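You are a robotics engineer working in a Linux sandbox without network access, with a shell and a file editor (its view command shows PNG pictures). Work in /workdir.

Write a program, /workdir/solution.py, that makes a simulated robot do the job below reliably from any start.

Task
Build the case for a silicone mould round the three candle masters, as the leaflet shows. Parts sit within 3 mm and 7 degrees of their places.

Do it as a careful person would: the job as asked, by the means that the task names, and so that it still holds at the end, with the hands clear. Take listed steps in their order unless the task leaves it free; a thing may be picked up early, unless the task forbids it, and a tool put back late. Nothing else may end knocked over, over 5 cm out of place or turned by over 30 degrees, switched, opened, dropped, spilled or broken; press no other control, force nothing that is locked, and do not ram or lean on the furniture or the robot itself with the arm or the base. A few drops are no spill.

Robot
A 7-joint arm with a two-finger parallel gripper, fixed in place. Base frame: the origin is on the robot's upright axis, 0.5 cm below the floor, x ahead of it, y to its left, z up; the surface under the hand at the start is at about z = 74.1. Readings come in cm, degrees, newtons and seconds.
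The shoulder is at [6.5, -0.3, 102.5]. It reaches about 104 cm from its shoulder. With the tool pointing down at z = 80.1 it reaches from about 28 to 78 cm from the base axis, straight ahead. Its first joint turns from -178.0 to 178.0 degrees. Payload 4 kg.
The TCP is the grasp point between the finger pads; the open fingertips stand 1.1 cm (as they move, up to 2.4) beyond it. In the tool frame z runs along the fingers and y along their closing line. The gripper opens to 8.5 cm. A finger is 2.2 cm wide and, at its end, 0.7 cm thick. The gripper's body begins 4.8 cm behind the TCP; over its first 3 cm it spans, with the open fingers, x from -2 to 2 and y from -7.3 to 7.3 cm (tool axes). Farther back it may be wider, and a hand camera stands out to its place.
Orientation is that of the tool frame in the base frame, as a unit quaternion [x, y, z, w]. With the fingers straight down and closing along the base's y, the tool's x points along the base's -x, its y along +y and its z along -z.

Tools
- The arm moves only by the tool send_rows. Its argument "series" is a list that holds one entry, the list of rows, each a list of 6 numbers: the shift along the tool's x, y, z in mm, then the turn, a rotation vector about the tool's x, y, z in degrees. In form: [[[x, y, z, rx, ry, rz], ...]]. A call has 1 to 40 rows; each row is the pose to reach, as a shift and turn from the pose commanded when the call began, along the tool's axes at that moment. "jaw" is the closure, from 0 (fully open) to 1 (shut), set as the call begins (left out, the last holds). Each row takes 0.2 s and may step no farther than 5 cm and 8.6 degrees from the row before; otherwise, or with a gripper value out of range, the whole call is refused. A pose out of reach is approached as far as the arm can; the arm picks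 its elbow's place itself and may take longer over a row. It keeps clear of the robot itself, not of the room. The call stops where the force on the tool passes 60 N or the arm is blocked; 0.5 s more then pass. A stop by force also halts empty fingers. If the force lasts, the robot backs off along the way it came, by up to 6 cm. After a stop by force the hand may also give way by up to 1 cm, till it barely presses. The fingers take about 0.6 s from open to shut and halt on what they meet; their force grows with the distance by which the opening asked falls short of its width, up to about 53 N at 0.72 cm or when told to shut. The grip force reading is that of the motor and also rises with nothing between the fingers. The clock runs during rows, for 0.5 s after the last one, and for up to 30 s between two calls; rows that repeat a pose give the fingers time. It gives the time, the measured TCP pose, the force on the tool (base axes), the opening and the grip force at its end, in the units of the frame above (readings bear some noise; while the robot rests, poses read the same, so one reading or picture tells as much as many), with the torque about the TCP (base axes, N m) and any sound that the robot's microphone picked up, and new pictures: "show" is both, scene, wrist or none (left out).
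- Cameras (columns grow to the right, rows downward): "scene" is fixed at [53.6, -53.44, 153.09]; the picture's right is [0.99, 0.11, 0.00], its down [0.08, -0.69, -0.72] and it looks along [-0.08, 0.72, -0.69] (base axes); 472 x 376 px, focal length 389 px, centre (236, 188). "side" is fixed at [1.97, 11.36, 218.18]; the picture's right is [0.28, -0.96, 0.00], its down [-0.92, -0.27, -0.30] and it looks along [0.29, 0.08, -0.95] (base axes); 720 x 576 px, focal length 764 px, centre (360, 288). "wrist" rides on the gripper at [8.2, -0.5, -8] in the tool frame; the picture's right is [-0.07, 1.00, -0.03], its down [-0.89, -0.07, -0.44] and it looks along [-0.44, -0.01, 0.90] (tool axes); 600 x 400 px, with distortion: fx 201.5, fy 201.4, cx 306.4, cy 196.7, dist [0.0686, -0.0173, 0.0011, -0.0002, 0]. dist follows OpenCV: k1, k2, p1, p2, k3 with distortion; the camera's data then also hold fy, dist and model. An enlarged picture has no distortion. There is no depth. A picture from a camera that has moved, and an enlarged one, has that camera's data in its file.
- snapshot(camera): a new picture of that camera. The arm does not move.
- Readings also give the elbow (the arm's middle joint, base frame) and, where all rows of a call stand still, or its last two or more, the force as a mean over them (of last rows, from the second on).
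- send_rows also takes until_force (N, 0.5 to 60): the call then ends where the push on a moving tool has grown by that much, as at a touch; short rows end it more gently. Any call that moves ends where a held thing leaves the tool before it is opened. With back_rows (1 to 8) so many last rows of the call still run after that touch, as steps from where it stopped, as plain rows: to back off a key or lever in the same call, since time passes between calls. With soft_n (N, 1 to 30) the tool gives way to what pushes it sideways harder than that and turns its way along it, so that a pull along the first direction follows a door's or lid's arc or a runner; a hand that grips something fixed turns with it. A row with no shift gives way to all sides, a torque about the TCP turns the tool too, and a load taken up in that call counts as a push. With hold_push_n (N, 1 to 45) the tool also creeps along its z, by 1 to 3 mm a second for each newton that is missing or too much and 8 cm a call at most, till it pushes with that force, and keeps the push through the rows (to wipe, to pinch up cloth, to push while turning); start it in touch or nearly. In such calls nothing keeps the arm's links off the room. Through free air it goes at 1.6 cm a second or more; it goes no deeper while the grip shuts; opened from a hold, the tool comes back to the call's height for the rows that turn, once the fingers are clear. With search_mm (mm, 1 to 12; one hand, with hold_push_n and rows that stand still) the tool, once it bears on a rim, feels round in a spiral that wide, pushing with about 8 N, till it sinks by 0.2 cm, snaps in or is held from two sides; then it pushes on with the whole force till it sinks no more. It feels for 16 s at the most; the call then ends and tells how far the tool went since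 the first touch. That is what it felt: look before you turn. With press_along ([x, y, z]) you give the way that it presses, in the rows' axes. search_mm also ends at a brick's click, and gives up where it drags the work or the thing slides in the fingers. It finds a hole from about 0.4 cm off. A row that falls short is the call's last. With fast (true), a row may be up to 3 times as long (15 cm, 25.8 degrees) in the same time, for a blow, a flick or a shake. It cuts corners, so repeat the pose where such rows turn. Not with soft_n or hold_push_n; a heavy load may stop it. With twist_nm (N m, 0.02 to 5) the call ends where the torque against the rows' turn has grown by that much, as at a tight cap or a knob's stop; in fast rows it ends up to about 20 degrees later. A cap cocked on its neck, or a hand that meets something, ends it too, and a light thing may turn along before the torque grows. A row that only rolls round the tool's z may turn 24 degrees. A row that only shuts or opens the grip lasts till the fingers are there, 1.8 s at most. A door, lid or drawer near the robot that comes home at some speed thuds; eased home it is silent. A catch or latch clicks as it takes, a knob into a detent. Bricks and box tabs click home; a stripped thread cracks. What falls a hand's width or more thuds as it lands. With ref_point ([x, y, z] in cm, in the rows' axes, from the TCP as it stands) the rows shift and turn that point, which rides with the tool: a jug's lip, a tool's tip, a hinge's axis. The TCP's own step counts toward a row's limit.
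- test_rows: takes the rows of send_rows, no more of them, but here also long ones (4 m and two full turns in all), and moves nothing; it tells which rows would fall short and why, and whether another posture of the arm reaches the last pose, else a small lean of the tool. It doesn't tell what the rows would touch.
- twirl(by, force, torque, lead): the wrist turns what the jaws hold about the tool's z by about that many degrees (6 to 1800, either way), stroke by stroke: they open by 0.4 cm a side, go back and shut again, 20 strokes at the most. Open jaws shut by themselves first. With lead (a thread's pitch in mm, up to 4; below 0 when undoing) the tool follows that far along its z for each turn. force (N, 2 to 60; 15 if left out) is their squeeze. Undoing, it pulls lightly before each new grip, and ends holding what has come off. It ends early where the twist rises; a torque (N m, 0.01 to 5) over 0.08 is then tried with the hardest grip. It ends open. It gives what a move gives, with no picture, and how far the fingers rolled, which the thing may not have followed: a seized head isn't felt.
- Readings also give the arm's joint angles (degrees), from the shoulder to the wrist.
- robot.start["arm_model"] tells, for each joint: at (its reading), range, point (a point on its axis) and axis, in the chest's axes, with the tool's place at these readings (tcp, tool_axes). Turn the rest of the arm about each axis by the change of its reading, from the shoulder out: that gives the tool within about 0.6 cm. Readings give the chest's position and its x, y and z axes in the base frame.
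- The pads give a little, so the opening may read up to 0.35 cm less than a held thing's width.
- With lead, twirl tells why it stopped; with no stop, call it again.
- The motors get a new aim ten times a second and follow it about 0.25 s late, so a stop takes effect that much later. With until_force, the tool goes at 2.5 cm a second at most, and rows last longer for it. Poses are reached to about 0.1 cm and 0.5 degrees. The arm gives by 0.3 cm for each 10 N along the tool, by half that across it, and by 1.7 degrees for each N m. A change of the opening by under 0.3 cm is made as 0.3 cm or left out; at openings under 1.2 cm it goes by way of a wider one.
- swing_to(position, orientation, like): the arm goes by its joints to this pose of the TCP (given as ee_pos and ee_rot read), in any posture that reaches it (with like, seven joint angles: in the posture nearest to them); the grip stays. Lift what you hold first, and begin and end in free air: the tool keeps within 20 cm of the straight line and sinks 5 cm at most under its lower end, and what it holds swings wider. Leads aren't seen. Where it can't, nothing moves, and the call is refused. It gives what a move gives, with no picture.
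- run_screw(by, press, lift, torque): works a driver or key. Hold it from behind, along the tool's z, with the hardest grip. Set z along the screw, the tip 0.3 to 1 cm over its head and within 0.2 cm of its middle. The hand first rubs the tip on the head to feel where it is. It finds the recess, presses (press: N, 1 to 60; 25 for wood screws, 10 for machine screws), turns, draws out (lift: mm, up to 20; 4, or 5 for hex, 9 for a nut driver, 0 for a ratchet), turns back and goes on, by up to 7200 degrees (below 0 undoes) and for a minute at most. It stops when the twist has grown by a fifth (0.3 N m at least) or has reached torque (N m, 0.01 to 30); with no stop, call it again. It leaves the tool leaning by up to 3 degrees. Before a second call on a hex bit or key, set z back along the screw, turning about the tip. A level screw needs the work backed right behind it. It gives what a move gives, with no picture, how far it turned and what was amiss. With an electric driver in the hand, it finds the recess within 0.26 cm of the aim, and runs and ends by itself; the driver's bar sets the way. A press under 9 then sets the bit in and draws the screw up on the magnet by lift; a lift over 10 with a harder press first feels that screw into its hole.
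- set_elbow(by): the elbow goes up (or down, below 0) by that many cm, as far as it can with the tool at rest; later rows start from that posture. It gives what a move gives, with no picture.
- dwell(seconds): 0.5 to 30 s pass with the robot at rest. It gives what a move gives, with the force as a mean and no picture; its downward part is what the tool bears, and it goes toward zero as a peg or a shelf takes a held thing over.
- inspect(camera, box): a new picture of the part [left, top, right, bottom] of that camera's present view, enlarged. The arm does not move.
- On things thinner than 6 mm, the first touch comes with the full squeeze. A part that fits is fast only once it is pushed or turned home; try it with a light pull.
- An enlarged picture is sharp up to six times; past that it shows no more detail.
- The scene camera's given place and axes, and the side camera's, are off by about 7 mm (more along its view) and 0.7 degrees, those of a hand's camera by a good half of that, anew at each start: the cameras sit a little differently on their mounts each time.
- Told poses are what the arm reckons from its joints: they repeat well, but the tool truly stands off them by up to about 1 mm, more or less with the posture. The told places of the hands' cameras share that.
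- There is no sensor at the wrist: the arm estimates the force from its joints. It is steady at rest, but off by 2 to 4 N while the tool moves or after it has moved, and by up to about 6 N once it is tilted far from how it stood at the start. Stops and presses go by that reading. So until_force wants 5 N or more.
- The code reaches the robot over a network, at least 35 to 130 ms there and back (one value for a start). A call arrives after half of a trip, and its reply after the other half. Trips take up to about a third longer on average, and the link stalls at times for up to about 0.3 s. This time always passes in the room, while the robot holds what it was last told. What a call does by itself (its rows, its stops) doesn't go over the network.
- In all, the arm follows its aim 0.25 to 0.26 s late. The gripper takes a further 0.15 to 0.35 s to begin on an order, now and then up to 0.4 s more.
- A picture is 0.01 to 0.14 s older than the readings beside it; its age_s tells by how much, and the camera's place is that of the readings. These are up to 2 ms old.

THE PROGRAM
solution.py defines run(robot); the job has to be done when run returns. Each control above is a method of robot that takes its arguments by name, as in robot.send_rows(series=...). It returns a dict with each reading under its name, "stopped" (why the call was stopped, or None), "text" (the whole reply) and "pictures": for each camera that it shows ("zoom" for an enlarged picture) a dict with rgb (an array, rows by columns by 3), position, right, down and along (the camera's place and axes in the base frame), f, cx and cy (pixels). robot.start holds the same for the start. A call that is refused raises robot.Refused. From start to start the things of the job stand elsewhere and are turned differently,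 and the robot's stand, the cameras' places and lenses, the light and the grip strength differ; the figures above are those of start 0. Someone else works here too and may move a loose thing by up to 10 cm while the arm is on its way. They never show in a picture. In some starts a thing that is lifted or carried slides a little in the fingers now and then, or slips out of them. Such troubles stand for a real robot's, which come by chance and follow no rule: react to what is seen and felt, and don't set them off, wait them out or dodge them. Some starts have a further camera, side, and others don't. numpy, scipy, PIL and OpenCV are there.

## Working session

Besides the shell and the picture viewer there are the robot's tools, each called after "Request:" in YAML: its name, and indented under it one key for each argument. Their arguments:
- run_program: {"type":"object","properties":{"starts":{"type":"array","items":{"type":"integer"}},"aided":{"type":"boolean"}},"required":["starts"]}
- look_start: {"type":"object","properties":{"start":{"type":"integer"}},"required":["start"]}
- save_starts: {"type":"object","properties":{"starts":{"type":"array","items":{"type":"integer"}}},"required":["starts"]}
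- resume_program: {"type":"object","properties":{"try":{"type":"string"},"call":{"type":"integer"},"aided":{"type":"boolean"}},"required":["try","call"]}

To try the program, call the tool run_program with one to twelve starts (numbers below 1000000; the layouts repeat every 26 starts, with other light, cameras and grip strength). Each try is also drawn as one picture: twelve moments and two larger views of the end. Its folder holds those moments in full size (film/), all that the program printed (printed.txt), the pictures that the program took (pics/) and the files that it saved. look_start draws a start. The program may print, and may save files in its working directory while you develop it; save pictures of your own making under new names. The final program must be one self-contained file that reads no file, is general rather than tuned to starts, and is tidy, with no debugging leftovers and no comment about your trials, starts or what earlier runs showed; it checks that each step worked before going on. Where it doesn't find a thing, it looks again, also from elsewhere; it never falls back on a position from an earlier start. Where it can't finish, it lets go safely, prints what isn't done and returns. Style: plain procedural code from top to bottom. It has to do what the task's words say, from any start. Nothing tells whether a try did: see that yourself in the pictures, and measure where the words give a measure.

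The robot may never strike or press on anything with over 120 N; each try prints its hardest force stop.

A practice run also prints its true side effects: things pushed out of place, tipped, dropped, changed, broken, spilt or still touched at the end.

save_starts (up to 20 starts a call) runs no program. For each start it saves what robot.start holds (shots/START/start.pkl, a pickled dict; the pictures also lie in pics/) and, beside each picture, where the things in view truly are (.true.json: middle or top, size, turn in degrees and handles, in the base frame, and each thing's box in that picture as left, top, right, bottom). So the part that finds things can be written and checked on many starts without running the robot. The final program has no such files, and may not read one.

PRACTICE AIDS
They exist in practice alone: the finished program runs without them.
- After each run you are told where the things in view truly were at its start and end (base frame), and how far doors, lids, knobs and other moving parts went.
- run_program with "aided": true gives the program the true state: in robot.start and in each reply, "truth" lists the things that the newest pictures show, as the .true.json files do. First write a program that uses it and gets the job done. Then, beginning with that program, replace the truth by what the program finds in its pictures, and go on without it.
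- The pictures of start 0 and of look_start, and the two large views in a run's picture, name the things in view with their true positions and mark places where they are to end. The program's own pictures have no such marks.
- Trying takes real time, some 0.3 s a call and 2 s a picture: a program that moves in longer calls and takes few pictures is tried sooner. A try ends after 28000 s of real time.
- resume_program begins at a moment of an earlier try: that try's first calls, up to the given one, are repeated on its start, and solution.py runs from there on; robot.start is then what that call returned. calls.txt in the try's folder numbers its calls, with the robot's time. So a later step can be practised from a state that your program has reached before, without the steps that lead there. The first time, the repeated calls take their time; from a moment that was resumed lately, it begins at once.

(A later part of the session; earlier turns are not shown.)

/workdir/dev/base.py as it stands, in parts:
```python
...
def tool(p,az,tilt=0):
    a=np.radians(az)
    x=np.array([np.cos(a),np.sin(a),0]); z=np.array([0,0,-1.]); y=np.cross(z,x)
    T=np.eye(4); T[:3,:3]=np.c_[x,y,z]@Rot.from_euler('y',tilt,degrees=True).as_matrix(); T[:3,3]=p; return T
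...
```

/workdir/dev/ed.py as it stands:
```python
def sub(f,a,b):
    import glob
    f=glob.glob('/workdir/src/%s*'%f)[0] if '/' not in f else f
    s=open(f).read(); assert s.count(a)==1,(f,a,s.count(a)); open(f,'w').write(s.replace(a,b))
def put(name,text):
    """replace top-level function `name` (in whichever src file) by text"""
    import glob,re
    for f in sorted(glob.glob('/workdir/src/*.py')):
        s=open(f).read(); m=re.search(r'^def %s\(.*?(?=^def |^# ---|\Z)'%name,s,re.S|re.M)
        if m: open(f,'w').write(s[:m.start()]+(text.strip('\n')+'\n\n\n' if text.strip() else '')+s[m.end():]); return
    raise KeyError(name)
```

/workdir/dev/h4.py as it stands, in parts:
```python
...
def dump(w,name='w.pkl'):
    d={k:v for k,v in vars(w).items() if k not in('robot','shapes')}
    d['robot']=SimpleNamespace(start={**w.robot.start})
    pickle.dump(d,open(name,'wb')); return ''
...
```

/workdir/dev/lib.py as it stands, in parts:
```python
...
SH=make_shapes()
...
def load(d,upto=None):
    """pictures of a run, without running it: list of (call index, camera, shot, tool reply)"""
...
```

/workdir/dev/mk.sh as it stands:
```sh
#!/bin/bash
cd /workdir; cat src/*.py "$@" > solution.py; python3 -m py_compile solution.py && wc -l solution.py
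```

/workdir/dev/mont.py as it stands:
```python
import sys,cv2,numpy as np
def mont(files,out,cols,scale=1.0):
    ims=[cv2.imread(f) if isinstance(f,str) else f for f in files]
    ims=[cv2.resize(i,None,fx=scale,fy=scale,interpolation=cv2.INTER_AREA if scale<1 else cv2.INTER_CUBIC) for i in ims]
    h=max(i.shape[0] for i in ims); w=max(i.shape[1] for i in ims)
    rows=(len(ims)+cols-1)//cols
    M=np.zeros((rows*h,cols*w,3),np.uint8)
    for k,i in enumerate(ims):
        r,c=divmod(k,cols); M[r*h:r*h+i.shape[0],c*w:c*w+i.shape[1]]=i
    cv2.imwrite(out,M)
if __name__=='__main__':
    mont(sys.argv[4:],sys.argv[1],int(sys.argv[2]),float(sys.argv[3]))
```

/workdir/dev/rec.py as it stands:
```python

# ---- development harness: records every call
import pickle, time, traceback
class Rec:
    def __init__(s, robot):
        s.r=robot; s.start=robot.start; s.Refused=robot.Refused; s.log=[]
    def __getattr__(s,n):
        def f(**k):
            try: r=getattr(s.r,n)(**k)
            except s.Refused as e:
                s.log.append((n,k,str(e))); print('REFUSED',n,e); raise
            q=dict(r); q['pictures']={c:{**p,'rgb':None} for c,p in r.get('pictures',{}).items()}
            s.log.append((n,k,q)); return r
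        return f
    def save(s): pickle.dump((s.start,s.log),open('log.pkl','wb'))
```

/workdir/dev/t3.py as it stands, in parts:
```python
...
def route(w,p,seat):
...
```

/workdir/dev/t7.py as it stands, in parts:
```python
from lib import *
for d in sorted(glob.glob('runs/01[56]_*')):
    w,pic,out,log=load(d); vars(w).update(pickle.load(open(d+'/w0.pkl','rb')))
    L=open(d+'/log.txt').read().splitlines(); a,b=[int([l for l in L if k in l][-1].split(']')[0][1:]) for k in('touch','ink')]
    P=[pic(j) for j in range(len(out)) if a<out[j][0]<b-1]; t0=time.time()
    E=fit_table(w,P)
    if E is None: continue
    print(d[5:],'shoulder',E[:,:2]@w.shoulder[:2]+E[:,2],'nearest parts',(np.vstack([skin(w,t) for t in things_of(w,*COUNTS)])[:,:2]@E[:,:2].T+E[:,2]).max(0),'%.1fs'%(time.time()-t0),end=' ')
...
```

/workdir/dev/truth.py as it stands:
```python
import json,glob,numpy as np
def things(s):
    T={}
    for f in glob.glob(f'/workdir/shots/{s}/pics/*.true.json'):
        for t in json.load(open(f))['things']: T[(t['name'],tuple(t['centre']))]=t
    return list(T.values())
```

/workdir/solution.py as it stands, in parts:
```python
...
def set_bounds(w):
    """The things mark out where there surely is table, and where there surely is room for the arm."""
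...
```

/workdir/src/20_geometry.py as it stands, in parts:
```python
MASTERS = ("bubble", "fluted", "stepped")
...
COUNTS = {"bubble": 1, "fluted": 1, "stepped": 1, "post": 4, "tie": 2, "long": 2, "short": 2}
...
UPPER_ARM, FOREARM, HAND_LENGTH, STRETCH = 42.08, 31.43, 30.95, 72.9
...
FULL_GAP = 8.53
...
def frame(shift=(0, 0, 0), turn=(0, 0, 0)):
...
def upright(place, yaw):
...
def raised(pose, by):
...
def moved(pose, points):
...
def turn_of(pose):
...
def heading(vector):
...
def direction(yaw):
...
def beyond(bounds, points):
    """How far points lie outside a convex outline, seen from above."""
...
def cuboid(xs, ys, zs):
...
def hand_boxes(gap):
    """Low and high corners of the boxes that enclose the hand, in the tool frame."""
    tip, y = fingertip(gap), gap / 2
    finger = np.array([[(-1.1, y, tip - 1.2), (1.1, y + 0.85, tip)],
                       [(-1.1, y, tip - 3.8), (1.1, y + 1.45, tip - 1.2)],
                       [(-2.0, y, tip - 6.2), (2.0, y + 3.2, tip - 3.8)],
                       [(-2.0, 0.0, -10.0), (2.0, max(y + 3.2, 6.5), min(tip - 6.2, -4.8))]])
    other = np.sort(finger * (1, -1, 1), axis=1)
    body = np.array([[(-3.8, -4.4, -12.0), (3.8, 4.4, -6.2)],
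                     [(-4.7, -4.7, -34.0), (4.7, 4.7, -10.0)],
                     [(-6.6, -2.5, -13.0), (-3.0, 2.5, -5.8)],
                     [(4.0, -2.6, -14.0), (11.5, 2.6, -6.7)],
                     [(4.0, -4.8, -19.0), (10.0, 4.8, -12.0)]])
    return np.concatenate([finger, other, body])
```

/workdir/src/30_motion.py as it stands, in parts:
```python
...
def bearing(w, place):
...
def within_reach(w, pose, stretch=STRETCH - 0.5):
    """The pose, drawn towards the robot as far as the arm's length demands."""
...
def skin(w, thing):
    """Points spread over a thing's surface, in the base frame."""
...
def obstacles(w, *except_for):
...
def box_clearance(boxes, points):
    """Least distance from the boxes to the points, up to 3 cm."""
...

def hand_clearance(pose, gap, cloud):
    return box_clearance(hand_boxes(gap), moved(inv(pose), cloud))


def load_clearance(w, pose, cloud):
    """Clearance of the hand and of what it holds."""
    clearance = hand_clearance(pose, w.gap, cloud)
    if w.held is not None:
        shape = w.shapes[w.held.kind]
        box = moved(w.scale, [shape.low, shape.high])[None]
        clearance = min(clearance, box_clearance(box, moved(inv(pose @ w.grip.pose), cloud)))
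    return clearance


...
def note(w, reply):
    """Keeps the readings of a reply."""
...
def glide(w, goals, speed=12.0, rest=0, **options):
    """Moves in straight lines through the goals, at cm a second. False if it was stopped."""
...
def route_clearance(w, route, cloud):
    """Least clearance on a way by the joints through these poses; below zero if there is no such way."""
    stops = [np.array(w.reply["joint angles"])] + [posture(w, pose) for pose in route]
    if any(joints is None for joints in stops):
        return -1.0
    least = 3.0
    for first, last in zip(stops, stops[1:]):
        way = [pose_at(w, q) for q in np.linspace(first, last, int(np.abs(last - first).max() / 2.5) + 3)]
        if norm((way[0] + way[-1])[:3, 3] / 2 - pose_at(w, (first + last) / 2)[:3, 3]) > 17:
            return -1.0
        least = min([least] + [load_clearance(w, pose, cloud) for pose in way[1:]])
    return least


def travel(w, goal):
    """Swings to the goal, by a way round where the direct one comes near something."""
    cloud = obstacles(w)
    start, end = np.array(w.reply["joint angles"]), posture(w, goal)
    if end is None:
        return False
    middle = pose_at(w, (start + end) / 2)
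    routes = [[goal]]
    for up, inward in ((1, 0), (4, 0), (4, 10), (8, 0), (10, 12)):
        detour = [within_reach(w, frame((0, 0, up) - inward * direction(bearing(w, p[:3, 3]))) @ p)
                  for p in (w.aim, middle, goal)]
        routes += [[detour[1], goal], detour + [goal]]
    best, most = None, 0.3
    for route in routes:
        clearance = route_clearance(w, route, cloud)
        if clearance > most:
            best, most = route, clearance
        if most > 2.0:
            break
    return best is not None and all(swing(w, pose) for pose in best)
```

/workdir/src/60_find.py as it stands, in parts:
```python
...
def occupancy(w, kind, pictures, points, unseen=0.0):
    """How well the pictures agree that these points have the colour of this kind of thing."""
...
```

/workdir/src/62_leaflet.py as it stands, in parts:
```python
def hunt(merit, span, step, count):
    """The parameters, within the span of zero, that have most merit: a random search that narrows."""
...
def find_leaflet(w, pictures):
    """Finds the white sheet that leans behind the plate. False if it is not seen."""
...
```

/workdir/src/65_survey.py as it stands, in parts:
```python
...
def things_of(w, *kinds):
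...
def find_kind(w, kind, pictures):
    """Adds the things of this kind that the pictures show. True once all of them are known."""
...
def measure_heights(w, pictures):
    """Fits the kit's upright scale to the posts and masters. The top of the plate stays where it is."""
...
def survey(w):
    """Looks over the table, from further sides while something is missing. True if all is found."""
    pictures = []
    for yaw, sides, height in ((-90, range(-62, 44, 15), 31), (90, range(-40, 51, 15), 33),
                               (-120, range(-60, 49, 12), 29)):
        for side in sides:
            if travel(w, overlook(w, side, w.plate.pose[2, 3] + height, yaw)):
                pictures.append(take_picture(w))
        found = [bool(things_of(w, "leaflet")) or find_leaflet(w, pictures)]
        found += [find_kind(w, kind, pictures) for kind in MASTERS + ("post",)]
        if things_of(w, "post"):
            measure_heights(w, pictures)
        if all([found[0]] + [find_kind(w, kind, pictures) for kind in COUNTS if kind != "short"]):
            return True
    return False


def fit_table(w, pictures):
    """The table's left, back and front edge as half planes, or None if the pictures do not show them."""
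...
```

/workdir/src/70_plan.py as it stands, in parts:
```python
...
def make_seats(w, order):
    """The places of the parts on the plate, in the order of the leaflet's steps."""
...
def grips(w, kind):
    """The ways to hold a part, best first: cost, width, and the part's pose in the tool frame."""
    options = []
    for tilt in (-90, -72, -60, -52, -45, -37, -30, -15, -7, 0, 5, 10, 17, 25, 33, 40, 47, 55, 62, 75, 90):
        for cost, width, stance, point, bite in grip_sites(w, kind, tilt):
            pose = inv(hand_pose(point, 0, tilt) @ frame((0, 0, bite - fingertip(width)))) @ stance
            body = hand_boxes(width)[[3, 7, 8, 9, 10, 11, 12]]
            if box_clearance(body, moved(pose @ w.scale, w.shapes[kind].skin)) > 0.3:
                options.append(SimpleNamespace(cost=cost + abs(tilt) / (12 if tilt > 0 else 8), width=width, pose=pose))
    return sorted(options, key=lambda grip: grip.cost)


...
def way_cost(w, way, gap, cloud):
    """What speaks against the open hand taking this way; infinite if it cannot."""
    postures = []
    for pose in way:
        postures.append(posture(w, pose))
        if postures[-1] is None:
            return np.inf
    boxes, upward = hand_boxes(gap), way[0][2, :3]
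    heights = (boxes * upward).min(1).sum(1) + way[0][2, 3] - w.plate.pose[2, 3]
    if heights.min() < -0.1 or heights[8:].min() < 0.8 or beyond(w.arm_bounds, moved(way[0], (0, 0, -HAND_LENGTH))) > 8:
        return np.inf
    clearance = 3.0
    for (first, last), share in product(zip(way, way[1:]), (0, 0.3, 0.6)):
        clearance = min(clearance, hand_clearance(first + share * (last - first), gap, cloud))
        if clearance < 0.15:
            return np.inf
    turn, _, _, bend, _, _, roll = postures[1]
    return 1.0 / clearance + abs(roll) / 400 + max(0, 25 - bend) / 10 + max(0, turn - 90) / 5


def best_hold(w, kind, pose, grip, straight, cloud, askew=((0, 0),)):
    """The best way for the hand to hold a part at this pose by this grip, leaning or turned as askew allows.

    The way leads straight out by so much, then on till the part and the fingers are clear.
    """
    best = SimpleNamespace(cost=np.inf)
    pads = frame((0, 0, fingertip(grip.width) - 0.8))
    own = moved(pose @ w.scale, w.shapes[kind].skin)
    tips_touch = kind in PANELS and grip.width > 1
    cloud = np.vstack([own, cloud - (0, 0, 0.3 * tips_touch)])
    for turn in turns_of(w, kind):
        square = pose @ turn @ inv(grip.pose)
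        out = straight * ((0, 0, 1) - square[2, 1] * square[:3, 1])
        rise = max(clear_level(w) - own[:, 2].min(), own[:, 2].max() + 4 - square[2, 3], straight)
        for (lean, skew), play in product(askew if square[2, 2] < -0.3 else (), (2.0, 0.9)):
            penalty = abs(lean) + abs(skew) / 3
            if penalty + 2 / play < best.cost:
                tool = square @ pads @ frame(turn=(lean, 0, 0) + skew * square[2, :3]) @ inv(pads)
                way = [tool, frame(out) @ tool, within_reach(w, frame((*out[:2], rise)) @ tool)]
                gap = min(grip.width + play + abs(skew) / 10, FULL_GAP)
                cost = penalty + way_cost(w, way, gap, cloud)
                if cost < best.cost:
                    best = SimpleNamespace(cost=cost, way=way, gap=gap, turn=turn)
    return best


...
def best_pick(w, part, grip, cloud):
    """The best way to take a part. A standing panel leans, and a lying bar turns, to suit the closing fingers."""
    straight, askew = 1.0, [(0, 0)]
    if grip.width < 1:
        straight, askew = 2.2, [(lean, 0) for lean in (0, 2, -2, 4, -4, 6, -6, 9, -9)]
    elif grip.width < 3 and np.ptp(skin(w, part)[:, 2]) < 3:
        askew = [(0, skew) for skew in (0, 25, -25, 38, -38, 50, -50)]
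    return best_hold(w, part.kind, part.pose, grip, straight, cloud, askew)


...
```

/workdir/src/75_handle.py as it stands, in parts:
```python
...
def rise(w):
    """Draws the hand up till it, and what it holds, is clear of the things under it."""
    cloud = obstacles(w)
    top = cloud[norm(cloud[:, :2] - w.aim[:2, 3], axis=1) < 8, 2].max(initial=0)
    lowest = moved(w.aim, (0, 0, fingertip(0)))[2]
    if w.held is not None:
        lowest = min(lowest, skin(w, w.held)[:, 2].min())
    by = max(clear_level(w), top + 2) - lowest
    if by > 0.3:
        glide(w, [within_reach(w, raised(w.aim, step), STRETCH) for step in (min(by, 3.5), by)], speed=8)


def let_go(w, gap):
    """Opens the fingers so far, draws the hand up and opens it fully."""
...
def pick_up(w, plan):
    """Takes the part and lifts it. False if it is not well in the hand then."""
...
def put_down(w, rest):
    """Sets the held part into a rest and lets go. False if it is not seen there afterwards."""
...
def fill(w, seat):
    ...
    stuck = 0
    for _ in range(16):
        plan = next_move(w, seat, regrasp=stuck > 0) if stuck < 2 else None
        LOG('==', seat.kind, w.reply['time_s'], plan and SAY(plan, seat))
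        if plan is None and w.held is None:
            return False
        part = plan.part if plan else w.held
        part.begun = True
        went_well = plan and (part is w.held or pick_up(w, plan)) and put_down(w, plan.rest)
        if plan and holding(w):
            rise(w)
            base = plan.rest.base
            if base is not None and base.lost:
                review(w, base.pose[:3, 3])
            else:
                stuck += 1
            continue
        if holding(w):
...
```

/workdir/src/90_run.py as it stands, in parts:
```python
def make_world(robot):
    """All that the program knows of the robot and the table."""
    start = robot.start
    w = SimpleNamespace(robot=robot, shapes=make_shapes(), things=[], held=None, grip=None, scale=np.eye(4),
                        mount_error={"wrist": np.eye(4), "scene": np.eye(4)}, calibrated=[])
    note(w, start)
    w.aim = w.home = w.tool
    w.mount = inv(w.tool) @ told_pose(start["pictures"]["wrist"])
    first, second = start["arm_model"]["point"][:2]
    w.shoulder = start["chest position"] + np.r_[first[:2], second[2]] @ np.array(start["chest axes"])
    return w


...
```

View /workdir/start0/pics/000_side.png

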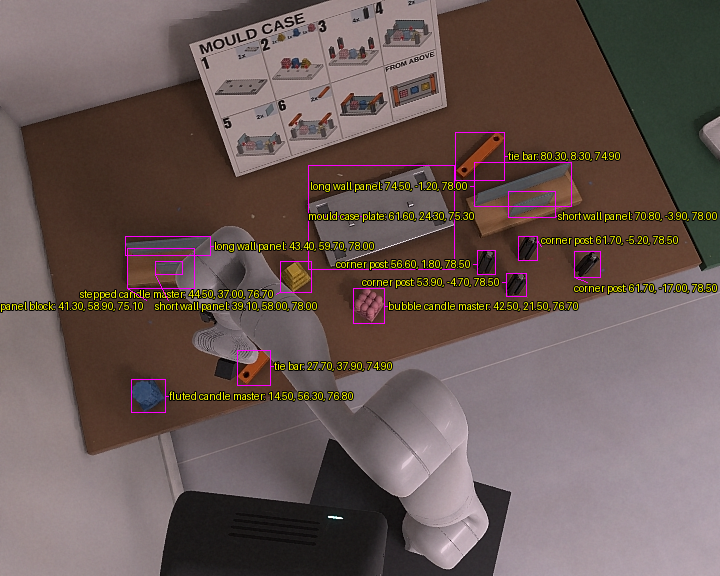

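View /workdir/start0/pics/000_scene.png

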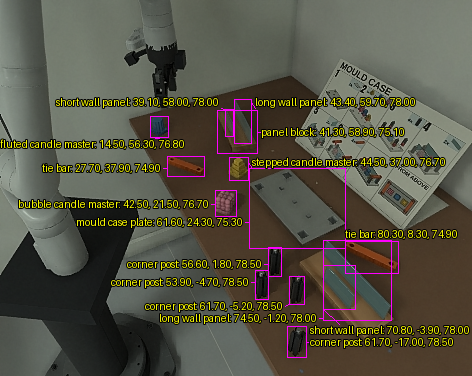

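```bash
cd /workdir && cat dev/lib.py dev/ed.py dev/sum.sh dev/t3.py dev/t6.py dev/h3.py; ls runs | tail -20; nproc; python3 dev/t7.py
```

```text
import sys,glob,pickle,time; sys.path.insert(0,'/workdir/dev')
from mont import mont
for _f in sorted(glob.glob('/workdir/src/*.py')): exec(compile(open(_f).read(),_f,'exec'))
np.set_printoptions(precision=2,suppress=True,linewidth=170)
SH=make_shapes()
def sets(only=None):
    for k,(w,P,T) in sorted(pickle.load(open('/workdir/dev/sets.pkl','rb')).items()):
        if only and k not in only: continue
        w.shapes=SH
        for p in P: p.rgb=cv2.GaussianBlur(p.raw.astype(np.float32),(0,0),0.8); p.free=p.free.astype(np.float32)
        yield k,w,P,T
        for p in P: p.rgb=None; p.maps={}; p.free=None
KIND={'mould':'plate','corner':'post','panel':'block'}
def kind_of(t): n=t['name'].split()[0]; return KIND.get(n,n)
def true_thing(t):
    k=kind_of(t); return SimpleNamespace(kind=k,pose=upright([*t['centre'][:2],t['foot_top_z'][0]],t['yaw']+(90 if k=='tie' else 0)),placed=False)
def draw(w,p,things,im=None,col=(0,255,0)):
    im=np.clip(p.rgb[:,:,::-1],0,255).astype('uint8').copy() if im is None else im
    for t in things:
        for q in outline(w.shapes[t.kind],p,inv(eye(w,p))@solid_pose(w,t))[1]:
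            if 0<=q[0]<im.shape[1]-1 and 0<=q[1]<im.shape[0]-1: im[int(round(q[1])),int(round(q[0]))]=col
    return im
def load(d,upto=None):
    """pictures of a run, without running it: list of (call index, camera, shot, tool reply)"""
    d=d if '/' in d else '/workdir/runs/'+d
    start,log=pickle.load(open(d+'/log.pkl','rb')); files=sorted(glob.glob(d+'/pics/*_zoom.png'),key=lambda f:int(f.split('/')[-1].split('_')[0]))
    w=SimpleNamespace(**pickle.load(open(d+'/w.pkl','rb'))); w.shapes=SH; w.held=None
    out=[];last=start;j=0
    for i,(n,k,r) in enumerate(log):
        if isinstance(r,str): continue
        if n=='inspect': out.append((i,k['camera'],r['pictures']['zoom'],files[j] if j<len(files) else None,last)); j+=1
        elif 'ee_pos' in r: last=r
    def pic(j):
        i,c,shot,f,last=out[j]; note(w,last); raw=cv2.imread(f)[:,:,::-1]
        p=make_picture(w,c,{**shot,'rgb':raw}); p.raw=raw; p.tool=w.tool; p.gap=w.gap; p.call=i; return p
    return w,pic,out,log
def LOG(*a): print('   ',*a)
def calls(d,idx,wfile=None):
    """world + pictures taken at these call numbers"""
    w,pic,out,log=load(d)
    if wfile: vars(w).update(pickle.load(open('/workdir/runs/%s/%s'%(d,wfile),'rb'))); w.held=None
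    return w,[pic(j) for i in idx for j in range(len(out)) if out[j][0]==i]
def sub(f,a,b):
    import glob
    f=glob.glob('/workdir/src/%s*'%f)[0] if '/' not in f else f
    s=open(f).read(); assert s.count(a)==1,(f,a,s.count(a)); open(f,'w').write(s.replace(a,b))
def put(name,text):
    """replace top-level function `name` (in whichever src file) by text"""
    import glob,re
    for f in sorted(glob.glob('/workdir/src/*.py')):
        s=open(f).read(); m=re.search(r'^def %s\(.*?(?=^def |^# ---|\Z)'%name,s,re.S|re.M)
        if m: open(f,'w').write(s[:m.start()]+(text.strip('\n')+'\n\n\n' if text.strip() else '')+s[m.end():]); return
    raise KeyError(name)
#!/bin/bash
# notable events of runs: dev/sum.sh 016 [start]
for d in /workdir/runs/$1_start${2:-*}; do echo "=== $(basename $d)"; grep -E "touch False|\['wrist'\]|==|LOST|FAILED|REVIEW|search|TRUTH|SLID|PUSH" $d/log.txt | grep -vE "cost [1-9] pick \[|TRUTH panel block" | sed 's/; the commanded pose is now the measured one//; s/stopped in row/row/; s/candle master//; s/array//g; s/the held thing left the tool/SLIP/; s/  */ /g' | cut -c1-125 | head -${3:-22}; done
from lib import *
from truth import things
def world(k):
    T=things(k); st=pickle.load(open(f'shots/{k}/start.pkl','rb')); w=make_world(SimpleNamespace(start=st))
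    pl=[t for t in T if 'plate' in t['name']][0]; s=pl['size'][0]/25; h=[t for t in T if 'post' in t['name']][0]['size'][2]/8.5
    w.scale=np.diag([s,s,h,1]); w.things=[t for t in map(true_thing,T) if t.kind in list(COUNTS)+['plate']]; w.plate=things_of(w,'plate')[0]
    for t in w.things: t.lost=False
    for l in things_of(w,'long'):
        if l.pose[:3,1]@direction(bearing(w,l.pose[:3,3]))>0: l.pose=l.pose@upright((0,0,0),180)
        add_thing(w,'block',l.pose@frame((0,2.2*s,-.57*h)))
    if w.plate.pose[:3,0]@direction(bearing(w,w.plate.pose[:3,3])-90)<0: w.plate.pose=w.plate.pose@upright((0,0,0),180)
    w.ahead=bearing(w,w.plate.pose[:3,3]); set_bounds(w); w.seats=make_seats(w,MASTERS); return w
def say(pl):
    g=inv(pl.grip.pose); t=lambda p:np.degrees(np.arcsin(p[2,0])); lean=np.degrees(np.arcsin(pl.pick.way[0][2,1]))
    a,b=t(pl.pick.way[0]),t(pl.put.way[0])
    return '%.0f'%pl.cost+('t%.0f'%a if abs(a)>1 else '')+('>%.0f'%b if abs(a-b)>1 else '')+('x%.0f'%g[0,3] if abs(g[0,3])>1 else '')+('w%.1f'%pl.grip.width if pl.grip.cost>=4 else '')+('L%.0f'%lean if abs(lean)>1 else '')
def route(w,p,seat):
    out=''
    for n in range(6):
        pl=plan_move(w,p,[seat])
        if pl.cost>25: pl=min(pl,plan_detour(w,p,seat),key=lambda q:q.cost)
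        if not np.isfinite(pl.cost): out+='NONE(%d,%d)'%(norm((p.pose[:3,3]-w.shoulder)[:2]),norm((pose_of(seat)[:3,3]-w.shoulder)[:2])); break
        out+=say(pl); p.pose=pose_of(pl.rest)
        if pl.rest is seat: break
        out+='/%s/'%('slot' if pl.rest.base else 'tab')
    p.pose=pose_of(seat); return out
if __name__=='__main__':
  for k in map(int,sys.argv[1:]) if sys.argv[1:] else range(26):
    w=world(k); out='%2d'%k; t0=time.time()
    for seat in w.seats:
        plans=[(plan_move(w,p,[seat]),p) for p in things_of(w,seat.kind) if not p.placed]
        if not plans: out+=' %s:?'%seat.kind[:2]; continue
        pl,p=min(plans,key=lambda a:a[0].cost); p.placed=True
        r=route(w,p,seat)
        if pl.cost>5.5: out+=' '+seat.kind[:2]+r
    print(out,'%.0fs'%(time.time()-t0),flush=True)
from t3 import *
rng=np.random.default_rng(int(sys.argv[1]))
for n in range(int(sys.argv[2])):
  for kind,stance in (('post',(0,90,0)),('bubble',(0,91,0)),('stepped',(0,106,0)),('tie',(90,0,0)),('long',(90,0,0)),('short',(90,0,0))):
    if kind not in sys.argv[3].split(','): continue
    k=rng.integers(26); w=world(k); t0=time.time()
    for seat in w.seats:
        if seat.kind==kind: break
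        c=[p for p in things_of(w,seat.kind) if not p.placed]
        if c: c[0].pose=pose_of(seat); c[0].placed=True
    p=things_of(w,kind)[0]; turn=frame(turn=stance)@frame(-centre_of(w,kind)); low=moved(turn@w.scale,w.shapes[kind].points)[:,2].min()
    z=w.plate.pose[2,3]-low
    if kind in PANELS:
        b=min(things_of(w,'block'),key=lambda b:norm(b.pose[:3,3]-p.pose[:3,3])); c=moved(b.pose,(0,-2 if kind=='long' else 1,0))
        p.pose=upright((*c[:2],z+2*w.scale[2,2]),heading(b.pose[:3,0])+rng.uniform(-4,4))@turn
    else: p.pose=upright((*p.pose[:2,3],z),rng.uniform(0,360))@turn
    cl=surroundings(w,p,p.pose); picks=[round(np.degrees(np.arctan2(g.pose[0,2],-g.pose[2,2]))) for g in grips(w,kind) if np.isfinite(best_pick(w,p,g,cl).cost)] if kind not in PANELS else ''
    print(k,kind,'dir %.0f'%((heading(p.pose[:3,2])-bearing(w,p.pose[:3,3])+180)%360-180),sorted(set(picks)),'r%.0f'%norm((p.pose[:3,3]-w.shoulder)[:2]),route(w,p,seat),'%.0fs'%(time.time()-t0),flush=True)
def run(robot):
    global ROB
    ROB=robot=Rec(robot); KNOWN.extend(robot.start.get('truth') or []); drops=[]
    try:
        w=make_world(robot)
        print(find_plate(w),survey(w)); calibrate_scene_camera(w); LOG(w.calibrated)
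        dump(w,'w0.pkl'); rng=np.random.default_rng(int(w.plate.pose[0,3]*100))
        L,S=things_of(w,'long'),things_of(w,'short')
        for part in [L[0],S[1],L[1],S[0]]+things_of(w,'post')[:3]+things_of(w,*MASTERS)+things_of(w,'tie')[:1]:
            plan=plan_move(w,part,[raised(part.pose,0)@frame((0,0,0))],0.5) or plan_move(w,part,[w.plate.pose@frame((0,0,3))],0.5)
            if not plan or not travel(w,plan.pick.way[2]) or not confirm(w,part): LOG('skip',part.kind); continue
            down,lifted,high=plan.pick.way
            set_gap(w,plan.pick.gap); glide(w,[lifted,down]); set_gap(w,0)
            f=rng.uniform(.2,1); mid=between(lifted,high,f)
            if part.kind in MASTERS+('tie',): mid=high@frame(turn=(rng.choice([-1,1])*48,0,0)); mid=within_reach(w,mid)
            glide(w,[lifted,high if part.kind in MASTERS+('tie',) else mid,mid])
            glide(w,[frame((*rng.normal(0,.3,2),0))@mid],rest=5,jaw=1-(width_of(w,part.kind)+.5)/FULL_GAP)
            glide(w,[high]); set_gap(w,FULL_GAP)
            middle=np.r_[part.pose[:2,3],w.plate.pose[2,3]]; n=len(robot.log)
            for yaw,tilt,lean,aside in((-90,0,-8,-17),(-90,32,0,0),(-90,10,22,12),(-90,-22,0,0)):
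                if travel(w,view_pose(w,middle,bearing(w,middle)+yaw,30,tilt,lean,aside)): take_picture(w,middle+lathed([(16,0),(16,4)]),0)
            take_picture(w,middle+lathed([(16,0),(16,4)]),0,'scene')
            LOG('drop',part.kind,'%.1f'%(mid[2,3]-down[2,3]),part.pose[:2,3]); drops.append((part.kind,part.pose,n,len(robot.log))); spy(w)
    finally: robot.save(); dump(w); pickle.dump(drops,open('drops.pkl','wb'))
013_start0
013_start1
013_start4
013_start9
014_start1
014_start11
014_start22
014_start5
015_start14
015_start22
015_start23
015_start9
016_start29
016_start31
016_start32
016_start33
016_start34
016_start35
016_start38
016_start46
2
    table [-15.34  51.87   9.56  17.69] [0.96 0.39 0.96]
015_start14 shoulder [-67.39 -66.13  38.88] nearest parts [-16.71  11.48  -2.33] 2.7s hand [(-9.6, 203, 3), (-9.5, 196, 2)] survey (-15.1, 67, 2)
    table [15.26 71.27 58.93 16.51] [0.73 0.58 0.65]
015_start22 shoulder [ -59.3  -102.84   27.4 ] nearest parts [-18.81 -26.55  -8.78] 2.3s hand [(-13.7, 474, 1), (-13.6, 471, 1)] survey (-22.8, 40, 2)
    table [ 6.56 64.76 61.35 15.45] [0.98 0.99 0.96]
015_start23 shoulder [ -59.72 -105.18   28.37] nearest parts [ -5.8  -26.88  -4.01] 4.4s hand [(-1.7, 74, 3), (-1.6, 72, 2)] survey (-13.5, 54, 1)
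    table [-3.23 61.26 48.7  18.65] [0.83 0.6  0.88]
015_start9 shoulder [ -64.46 -105.36   38.02] nearest parts [ -9.64 -20.69  -2.21] 2.4s hand [(-30.6, 54, 2), (-21.1, 40, 1)] survey (-21.1, 40, 1)
    table [ 8.27 62.64 41.98 19.6 ] [0.85 0.6  1.  ]
016_start29 shoulder [-54.24 -99.68  38.11] nearest parts [ -3.07 -26.98  -4.33] 2.5s hand [(2.9, 369, 2), (2.9, 442, 2)] survey (-13.1, 40, 1)
    table [ 6.62 60.7  36.82 30.96] [0.88 0.98 0.93]
016_start31 shoulder [-53.4  -99.73  31.95] nearest parts [ -2.71 -33.1   -4.43] 4.3s hand [(3.4, 180, 2), (3.4, 206, 1)] survey (-13.1, 54, 2)
    table [-10.99  62.24  52.33  22.71] [0.97 0.98 0.95]
016_start32 shoulder [ -71.54 -100.24   25.2 ] nearest parts [-12.76 -34.54  -1.54] 4.4s hand [(-5.4, 120, 1), (-5.4, 123, 1)] survey (-19.3, 57, 1)
    table [-2.4  60.93 12.24 22.3 ] [0.97 0.06 1.  ]
    table [ 3.84 58.44 52.66 16.21] [1.   0.63 0.98]
016_start34 shoulder [ -55.05 -103.16   34.29] nearest parts [-11.64 -32.46  -5.02] 4.6s hand [(0.1, 339, 2), (1.8, 326, 34)] survey (-5.8, 54, 1)
    table [-3.24 61.52 48.55 18.57] [0.97 0.9  0.88]
016_start35 shoulder [ -64.72 -105.1    37.97] nearest parts [ -9.91 -20.53  -2.15] 4.3s hand [(-8.7, 347, 3), (-8.7, 349, 3)] survey (-19.7, 54, 2)
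    table [-12.55  54.32  41.05  22.73] [0.95 0.86 0.93]
016_start38 shoulder [ -68.41 -104.3    40.52] nearest parts [-14.95 -33.8   -2.12] 2.4s hand [(-7.8, 81, 1), (-3.6, 89, 1)] survey (-18.7, 42, 3)
    table [-8.86 53.73 52.52 16.61] [0.94 0.69 1.  ]
016_start46 shoulder [ -62.35 -107.81   38.68] nearest parts [-11.73 -29.45  -1.18] 2.5s hand [(-9.6, 331, 2), (-9.1, 324, 3)] survey (-11.4, 40, 2)
```

```bash
cd /workdir && cat > dev/t8.py <<'E'
from lib import *
def LOG(*a): pass
for d in ['016_start29','016_start31','016_start34']:
    d='runs/'+d
    w,pic,out,log=load(d); vars(w).update(pickle.load(open(d+'/w0.pkl','rb')))
    L=open(d+'/log.txt').read().splitlines(); a,b=[int([l for l in L if k in l][-1].split(']')[0][1:]) for k in('touch','ink')]
    P=[pic(j) for j in range(len(out)) if a<out[j][0]<b-1]
    E=fit_table(w,P); print(d,len(P),np.diag(w.scale)); n0=0
    for i,(n,k,r) in enumerate(log):
        if not isinstance(r,str) and n in('send_rows','swing_to'):
            note(w,r); loc=np.vstack([cuboid(*bx.T) for bx in hand_boxes(w.gap)]); c=moved(w.tool,loc)[:,:2]@E[0,:2]+E[0,2]
            if c.max()>0.5 and n0<14:
                n0+=1; F=np.array(r['force']); T=np.array(r['torque'])
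                print(i,n,round(c.max(),2),loc[c.argmax()],'F',F,'arm',w.tool[:3,:3].T@np.cross(F,T)/(F@F)*100,'n',w.tool[:2,:3].T@E[0,:2],(r['stopped'] or '')[:60])
E
python3 dev/t8.py
```

```text
    table [ 8.27 62.64 41.98 19.6 ] [0.85 0.6  1.  ]
runs/016_start29 8 [0.93 0.93 0.94 1.  ]
300 swing_to 0.76 [-2.   -7.32 -2.59] F [ 13.9 -17.2   4. ] arm [ 1.93 -1.34 -3.01] n [-0.24 -0.97  0.01] 
303 send_rows 0.64 [-2.  -6.5 -4.8] F [  9.2 -11.3   7. ] arm [ 0.32 -4.06 -6.97] n [-0.23 -0.97  0.04] 
304 send_rows 0.68 [-2.  -6.5 -4.8] F [-0.5 -1.5  0.8] arm [12.92  5.36 -7.1 ] n [-0.22 -0.97  0.06] stopped in row 2: the force on the tool changed by as much a
305 send_rows 0.65 [-2.  -6.5 -4.8] F [ 0.5 -3.   1.7] arm [ 6.8  -2.67 -6.09] n [-0.22 -0.97  0.05] 
306 send_rows 0.78 [-2.   -7.28 -2.56] F [  2.3 -15.6  -4.6] arm [-2.38 -0.12 -1.34] n [-0.22 -0.98  0.03] 
309 swing_to 2.05 [-6.6 -2.5 -5.8] F [ 2.9 -3.4  0.7] arm [-0.82  0.38 -4.11] n [-0.82 -0.57  0.04] the arm was blocked (hand on something outside); the command
312 swing_to 1.59 [ -4.7  -4.7 -34. ] F [ 0.6 -1.2  0.2] arm [-6.94  1.62 -5.25] n [-0.25 -0.95 -0.16] the arm was blocked (hand on something outside); the command
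315 swing_to 2.7 [ -4.7  -4.7 -34. ] F [ 0.  -1.8 -0.5] arm [-16.22  -4.7   -8.14] n [-0.26 -0.95 -0.18] the arm was blocked (hand on something outside); the command
318 swing_to 2.03 [-6.6 -2.5 -5.8] F [ 0.5 -5.7  2.8] arm [ 2.44 -6.99 -5.79] n [-0.82 -0.58  0.05] the arm was blocked (hand on something outside); the command
321 swing_to 2.81 [ -4.7  -4.7 -34. ] F [ 1.  -1.2 -1. ] arm [-7.27  3.79 -3.36] n [-0.28 -0.94 -0.17] the arm was blocked; the commanded pose is now the measured 
324 swing_to 1.61 [ -4.7  -4.7 -34. ] F [ 0.8 -1.1 -0.6] arm [-4.19  5.41 -7.43] n [-0.28 -0.95 -0.17] the arm was blocked (hand on something outside); the command
327 swing_to 2.08 [-6.6 -2.5 -5.8] F [ 0.1 -6.7  4.8] arm [ 6.76 -7.6  -2.08] n [-0.82 -0.57  0.04] the arm was blocked (hand on something outside); the command
330 swing_to 1.62 [ -4.7  -4.7 -34. ] F [-0.5 -2.  -1.1] arm [-6.12 -1.85 -8.29] n [-0.29 -0.94 -0.17] the arm was blocked (hand on something outside); the command
333 swing_to 1.41 [ -4.7  -4.7 -34. ] F [ 0.  -2.4 -0.7] arm [-12.36  -4.11  -0.31] n [-0.3  -0.94 -0.17] the arm was blocked (hand on something outside); the command
    table [ 6.62 60.7  36.82 30.96] [0.88 0.98 0.93]
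runs/016_start31 15 [1.   1.   0.89 1.  ]
90 swing_to 0.88 [ 2.   -7.34 -2.61] F [ 16.5 -14.9   2.4] arm [ 1.48 -0.75 -5.18] n [ 0.19 -0.98  0.01] 
93 send_rows 0.64 [ 2.  -6.5 -4.8] F [ 12.  -11.2   6.6] arm [ 1.6  -4.39 -9.44] n [ 0.19 -0.98  0.04] 
94 send_rows 0.66 [ 2.  -6.5 -4.8] F [ 0.5 -1.   1.2] arm [ 0.21 -3.84 -3.19] n [ 0.21 -0.98  0.04] stopped in row 2: the force on the tool changed by as much a
95 send_rows 0.63 [ 2.  -6.5 -4.8] F [ 1.  -1.8  0.7] arm [ 1.62 -2.56 -7.55] n [ 0.21 -0.98  0.04] 
96 send_rows 0.94 [ 2.   -7.38 -2.64] F [ 3.5 -8.3 -2.8] arm [-0.57  0.12 -1.13] n [ 0.21 -0.98  0.03] 
99 swing_to 2.22 [-6.6 -2.5 -5.8] F [ 2.  -4.6  3. ] arm [ 0.64 -6.21 -4.62] n [-0.82 -0.58  0.03] the arm was blocked (hand on something outside); the command
102 swing_to 2.1 [ -4.7  -4.7 -34. ] F [-1.2 -1.7 -1.1] arm [-1.95 -0.26 -8.65] n [-0.33 -0.92 -0.2 ] the arm was blocked (hand on something outside); the command
105 swing_to 3.11 [ -4.7  -4.7 -34. ] F [ 0.6  0.5 -1.2] arm [  6.55 -10.    -4.11] n [-0.28 -0.94 -0.21] the arm was blocked; the commanded pose is now the measured 
106 swing_to 3.09 [ -4.7  -4.7 -34. ] F [ 2.   0.8 -1.5] arm [ 9.32 -3.59 -6.76] n [-0.31 -0.93 -0.21] the arm was blocked; the commanded pose is now the measured 
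107 swing_to 1.89 [ -4.7  -4.7 -34. ] F [ 0.1 -1.1  0.7] arm [ -6.6   -5.77 -12.59] n [-0.32 -0.93 -0.21] the arm was blocked (hand on something outside); the command
110 swing_to 3.36 [ -4.7  -4.7 -34. ] F [ 1.8 -0.1 -1.1] arm [ 8.45  4.46 -6.33] n [-0.35 -0.91 -0.2 ] the arm was blocked; the commanded pose is now the measured 
113 swing_to 2.08 [ -4.7  -4.7 -34. ] F [ 1.3 -0.9 -0.8] arm [ 4.25  5.62 -7.09] n [-0.33 -0.92 -0.2 ] the arm was blocked (hand on something outside); the command
116 swing_to 2.26 [-6.6 -2.5 -5.8] F [ 1.3 -8.2  3.7] arm [ 3.78 -8.46 -7.41] n [-0.82 -0.57  0.02] the arm was blocked (hand on something outside); the command
119 swing_to 3.36 [ -4.7  -4.7 -34. ] F [-0.3 -0.6 -0.6] arm [-0.89  5.61 -8.78] n [-0.34 -0.92 -0.2 ] the arm was blocked; the commanded pose is now the measured 
    table [ 3.84 58.44 52.66 16.21] [1.   0.63 0.98]
runs/016_start34 15 [0.87 0.87 0.95 1.  ]
326 swing_to 1.81 [-6.6 -2.5 -5.8] F [ 19.3 -28.   -0.5] arm [ 2.53 -3.92 -4.11] n [-0.78 -0.62  0.12] 
```

```bash
cd /workdir && cat > /tmp/e.py <<'E'
import sys; sys.path.insert(0,'dev')
from ed import *
put('hand_clearance','''
def plane_clearance(boxes, pose, plane):
    """How far each box stands on the free side of a plane."""
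    local = plane @ pose
    return (boxes * local[:3]).min(1).sum(1) + local[3]


def load_of(w, pose, gap):
    """The boxes of the hand and of what it holds, each with their pose."""
    load = [(hand_boxes(gap), pose)]
    if w.held is not None:
        shape = w.shapes[w.held.kind]
        load.append((moved(w.scale, [shape.low, shape.high])[None], pose @ w.grip.pose))
    return load
''')
put('load_clearance','''
def clearance_of(w, boxes, pose, cloud):
    """Least distance from the boxes at this pose to the wall and the cloud, up to 3 cm."""
    return min(box_clearance(boxes, moved(inv(pose), cloud)), plane_clearance(boxes, pose, w.wall).min())


def off_wall(w, pose):
    """The pose, shifted till the open hand and what it holds are well clear of the wall."""
    room = min(plane_clearance(boxes, at, w.wall).min() for boxes, at in load_of(w, pose, FULL_GAP))
    return frame(max(4 - room, 0) * w.wall[:3]) @ pose
''')
sub('30','''        least = min([least] + [load_clearance(w, pose, cloud) for pose in way[1:]])
''','''        for pose in way[1:]:
            least = min([least] + [clearance_of(w, boxes, at, cloud) for boxes, at in load_of(w, pose, w.gap)])
''')
sub('30','''    """Swings to the goal, by a way round where the direct one comes near something."""
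    cloud = obstacles(w)
''','''    """Swings to the goal, or as near as the wall allows, by a way round where the direct one comes near something."""
    cloud, goal = obstacles(w), off_wall(w, goal)
''')
sub('20','''                     [(-4.7, -4.7, -34.0), (4.7, 4.7, -10.0)],
''','''                     [(-4.7, -4.7, -25.0), (4.7, 4.7, -10.0)],
                     [(-6.0, -6.0, -36.0), (6.0, 6.0, -25.0)],
''')
sub('70','body = hand_boxes(width)[[3, 7, 8, 9, 10, 11, 12]]','body = np.delete(hand_boxes(width), [0, 1, 2, 4, 5, 6], axis=0)')
sub('70','''    boxes, upward = hand_boxes(gap), way[0][2, :3]
    heights = (boxes * upward).min(1).sum(1) + way[0][2, 3] - w.plate.pose[2, 3]
    if heights.min() < -0.1 or heights[8:].min() < 0.8 or beyond(w.arm_bounds, moved(way[0], (0, 0, -HAND_LENGTH))) > 8:
''','''    boxes = hand_boxes(gap)
    heights = plane_clearance(boxes, way[0], np.array([0, 0, 1, -w.plate.pose[2, 3]]))
    if heights.min() < -0.1 or heights[8:].min() < 0.8:
''')
sub('70','hand_clearance(first + share * (last - first), gap, cloud))','clearance_of(w, boxes, first + share * (last - first), cloud))')
sub('75','''        glide(w, [within_reach(w, raised(w.aim, step), STRETCH) for step in (min(by, 3.5), by)], speed=8)
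''','''        glide(w, [within_reach(w, raised(w.aim, step), STRETCH) for step in (min(by, 3.5), by)], speed=8)
    if not np.allclose(off_wall(w, w.aim), w.aim):
        glide(w, [off_wall(w, w.aim)], speed=8)
''')
sub('75','is clear of the things under it."""','is clear of the things under it, and then away from the wall."""')
sub('90','calibrated=[])','calibrated=[],\n                        wall=np.array([0, 0, 0, 100.0]))')
sub('90','        set_bounds(w)\n','        w.table_bounds = ConvexHull(obstacles(w)[:, :2]).equations\n')
put('fit_table','''
def find_wall(w, pictures):
    """Finds the table's near left corner, and so the wall along its left edge. False if it is not seen."""
    ahead = upright(w.plate.pose[:3, 3], bearing(w, w.plate.pose[:3, 3]))
    share, inset = np.array(list(product(np.linspace(0.1, 1, 14), (-4, -1.5, -0.5, -0.2, 0.2, 0.5, 1.5, 4)))).T
    typical = np.array([0, 55, 25])

    def contrasts(trials):
        yaw, left, front = (trials + typical).T[..., None]
        edges = np.array([45 * share - 1j * inset, inset - 60j * share])[:, None]
        flat = np.exp(1j * np.radians(yaw)) * (1j * left - front + edges)
        points = moved(ahead, np.stack([flat.real, flat.imag, 0 * flat.real], -1))
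        return occupancy(w, "table", pictures, points, 0.5) @ np.sign(inset) / (inset > 0).sum()

    best = hunt(lambda trials: contrasts(trials).sum(0), (40, 40, 25), (1.0, 1.0, 1.5), 10000)
    yaw, left, _ = best + typical
    LOG('wall', best + typical, contrasts(best[None]).ravel())
    if contrasts(best[None]).min() > 0.3:
        w.wall = np.r_[direction(yaw - 90), left] @ inv(ahead)
    return w.wall[:2].any()
''')
sub('65','''        found = [bool(things_of(w, "leaflet")) or find_leaflet(w, pictures)]
        found += [find_kind(w, kind, pictures) for kind in MASTERS + ("post",)]
        if things_of(w, "post"):
            measure_heights(w, pictures)
        if all([found[0]] + [find_kind(w, kind, pictures) for kind in COUNTS if kind != "short"]):
''','''        found = [find_wall(w, pictures), bool(things_of(w, "leaflet")) or find_leaflet(w, pictures)]
        for kind in MASTERS + ("post",):
            find_kind(w, kind, pictures)
        if things_of(w, "post"):
            measure_heights(w, pictures)
        if all(found + [find_kind(w, kind, pictures) for kind in COUNTS if kind != "short"]):
''')
sub('dev/t3.py','set_bounds(w)','w.table_bounds = ConvexHull(obstacles(w)[:, :2]).equations')
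E
python3 /tmp/e.py && cat > dev/t7.py <<'E'
from t3 import *
for d in sorted(glob.glob('runs/01[456]_*')):
    w,pic,out,log=load(d); vars(w).update(pickle.load(open(d+'/w0.pkl','rb'))); w.wall=np.array([0,0,0,100.])
    L=open(d+'/log.txt').read().splitlines(); a,b=[int([l for l in L if k in l][-1].split(']')[0][1:]) for k in('touch','ink')]
    P=[pic(j) for j in range(len(out)) if a<out[j][0]<b-1][:8]; t0=time.time()
    find_wall(w,P); near=min(things_of(w,*COUNTS),key=lambda t:(skin(w,t)@w.wall[:3]).min())
    print(d[5:],'%.1fs'%(time.time()-t0),near.kind,'skin %.1f centre %.1f yaw %.0f'%((skin(w,near)@w.wall[:3]).min()+w.wall[3],w.wall@near.pose[:,3],(heading(near.pose[:3,0])-heading(w.wall))%180),end=' ')
    pickle.dump(w.wall,open(d+'/wall.pkl','wb'))
    print(route(w,near,[s for s in make_seats(w,MASTERS) if s.kind==near.kind][0]))
E
python3 dev/t7.py
```

```text
Traceback (most recent call last):
  File "/workdir/dev/t7.py", line 4, in <module>
    L=open(d+'/log.txt').read().splitlines(); a,b=[int([l for l in L if k in l][-1].split(']')[0][1:]) for k in('touch','ink')]
                                                       ~~~~~~~~~~~~~~~~~~~~~~~~^^^^
IndexError: list index out of range
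```

```bash
cd /workdir && sed -i 's/01\[456\]/01[56]/' dev/t7.py && python3 dev/t7.py
```

```text
    wall [-14.79  52.11  17.31] [0.87 0.95]
015_start14 1.8s long skin 17.1 centre 25.6 yaw 4 9t47x-3w0.4
    wall [15.14 71.21 16.67] [0.7  0.58]
015_start22 1.6s tie skin 18.7 centre 24.9 yaw 149 2
    wall [ 6.98 64.6  15.09] [0.64 0.76]
015_start23 1.5s bubble skin 5.7 centre 8.6 yaw 104 3
    wall [-2.93 61.29 18.5 ] [0.88 0.9 ]
015_start9 1.5s tie skin 9.7 centre 15.9 yaw 19 7t25
    wall [ 8.52 62.54 19.41] [0.92 1.  ]
016_start29 1.5s tie skin 2.9 centre 5.0 yaw 77 20t-30w1.9
    wall [ 6.84 60.87 31.03] [0.5 0.8]
016_start31 1.7s fluted skin 2.8 centre 5.3 yaw 102 7t-15
    wall [-11.03  62.42  22.8 ] [0.72 0.84]
016_start32 1.6s stepped skin 13.0 centre 16.3 yaw 50 7
    wall [-2.05 60.94 21.92] [0.89 1.  ]
016_start33 1.6s tie skin 22.5 centre 27.8 yaw 15 2
    wall [ 3.59 58.49 16.18] [0.96 0.97]
016_start34 1.6s tie skin 11.7 centre 15.8 yaw 131 2
    wall [-3.21 61.4  18.69] [0.76 0.89]
016_start35 1.6s tie skin 9.8 centre 16.0 yaw 19 7t25
    wall [-12.35  54.43  22.42] [0.96 0.96]
016_start38 1.7s long skin 15.1 centre 23.4 yaw 1 6t33x-3
    wall [-9.25 53.82 16.99] [0.98 1.  ]
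016_start46 1.7s tie skin 11.9 centre 16.4 yaw 53 2
```

```bash
cd /workdir && cat > /tmp/e.py <<'E'
import sys; sys.path.insert(0,'dev')
from ed import *
sub('70','''            penalty = abs(lean) + abs(skew) / 3
            if penalty + 2 / play < best.cost:
                tool = square @ pads @ frame(turn=(lean, 0, 0) + skew * square[2, :3]) @ inv(pads)
''','''            penalty = abs(lean) / max(grip.width, 1) + abs(skew) / 3
            if penalty + 2 / play < best.cost:
                tool = raised(square @ pads @ frame(turn=(lean, 0, 0) + skew * square[2, :3]) @ inv(pads),
                              grip.width * abs(lean) / 90)
''')
sub('70','''        askew = [(0, skew) for skew in (0, 25, -25, 38, -38, 50, -50)]
''','''        askew = [(0, skew) for skew in (0, 25, -25, 38, -38, 50, -50)] + [(lean, 0) for lean in (10, -10, 18, -18)]
''')
sub('70','A standing panel leans, and a lying bar turns, to suit','A standing panel or a lying bar leans or turns to suit')
E
python3 /tmp/e.py && cat > dev/t9.py <<'E'
from t3 import *
rng=np.random.default_rng(1)
for d in ['016_start29','016_start31','015_start23','016_start32']:
    d='runs/'+d
    for kind in ('tie','bubble','post'):
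      out=[]
      for n in range(7):
        w=SimpleNamespace(**pickle.load(open(d+'/w0.pkl','rb'))); w.shapes=SH; w.wall=pickle.load(open(d+'/wall.pkl','rb'))
        near=min(things_of(w,*COUNTS),key=lambda t:(skin(w,t)@w.wall[:3]).min()); c=near.pose[:3,3]+(5-w.wall@near.pose[:,3])*w.wall[:3]; c[2]=w.plate.pose[2,3]
        near.kind=kind; yaw=n*15; near.pose=upright(c,heading(w.wall)+yaw+(45 if kind=='tie' else 0))
        out.append(route(w,near,[s for s in w.seats if s.kind==kind][0]))
      print(d[5:],kind,'r%.0f'%norm((c-w.shoulder)[:2]),*out,flush=True)
E
python3 dev/t9.py
```

```text
016_start29 tie r71 6t-15x2 10x3L-10 13t10x-3L10 12L-18 11t47x-5w1.9 6t40 6t40
016_start29 bubble r71 6t-15 7t-30 7t-30 7t40 7t-30 7t-30 6t-15
016_start29 post r71 6t40 6t-30 6t-30 6t47 6t-30 6t-30 6t40
016_start31 tie r71 6t-15x2 10x3L-10 12t10x-3L10 11L-18 10t40x-5w2.0 6t40 6t40
016_start31 bubble r71 6t-15 7t-30 7t-30 7t47 7t-30 7t-30 6t-15
016_start31 post r71 6t40 6t-30 6t-30 6t47 6t-30 6t-30 6t40
015_start23 tie r74 8x2L-10 9t-7x2L-10 11x5L-10 10L-18 10t40x-6w2.3 7t33x-2 6t47x-1
015_start23 bubble r74 6t-15 7t-30 7t-30 7t47 7t-30 7t-30 6t-15
015_start23 post r74 6t40 6t-30 6t-30 6t47 6t-30 6t-30 6t40
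016_start32 tie r73 9t40 13t33L8 14t25x-2L9 15L-18 16L-18 13t-7x5w2.3 12t-15x2
016_start32 bubble r73 10t40 10t47 9t47 9t47 13t-30 12t40 10t40
016_start32 post r73 10t40 9t55w2.3 8t55w2.3 8t55w2.3 12t-30 11t47 10t40
```

```bash
cd /workdir && cat > /tmp/e.py <<'E'
import sys; sys.path.insert(0,'dev')
from ed import *
sub('70','''    return 1.0 / clearance + abs(roll) / 400''','''    tried = sum(np.exp(-norm(way[0] - pose) / 2 - norm(turn_of(inv(pose) @ way[0])) / 25) for pose in w.failed_grasps)
    return 1.0 / clearance + tried ** 2 + abs(roll) / 400''')
sub('90','wall=np.array([0, 0, 0, 100.0]))','wall=np.array([0, 0, 0, 100.0]), failed_grasps=[])')
sub('75','''        went_well = plan and (part is w.held or pick_up(w, plan)) and put_down(w, plan.rest)
''','''        in_hand = part is w.held or pick_up(w, plan)
        if not in_hand:
            w.failed_grasps.append(plan.pick.way[0])
        went_well = plan and in_hand and put_down(w, plan.rest)
''')
E
python3 /tmp/e.py && dev/mk.sh dev/rec.py dev/h4.py
```

```text
1676 solution.py
```

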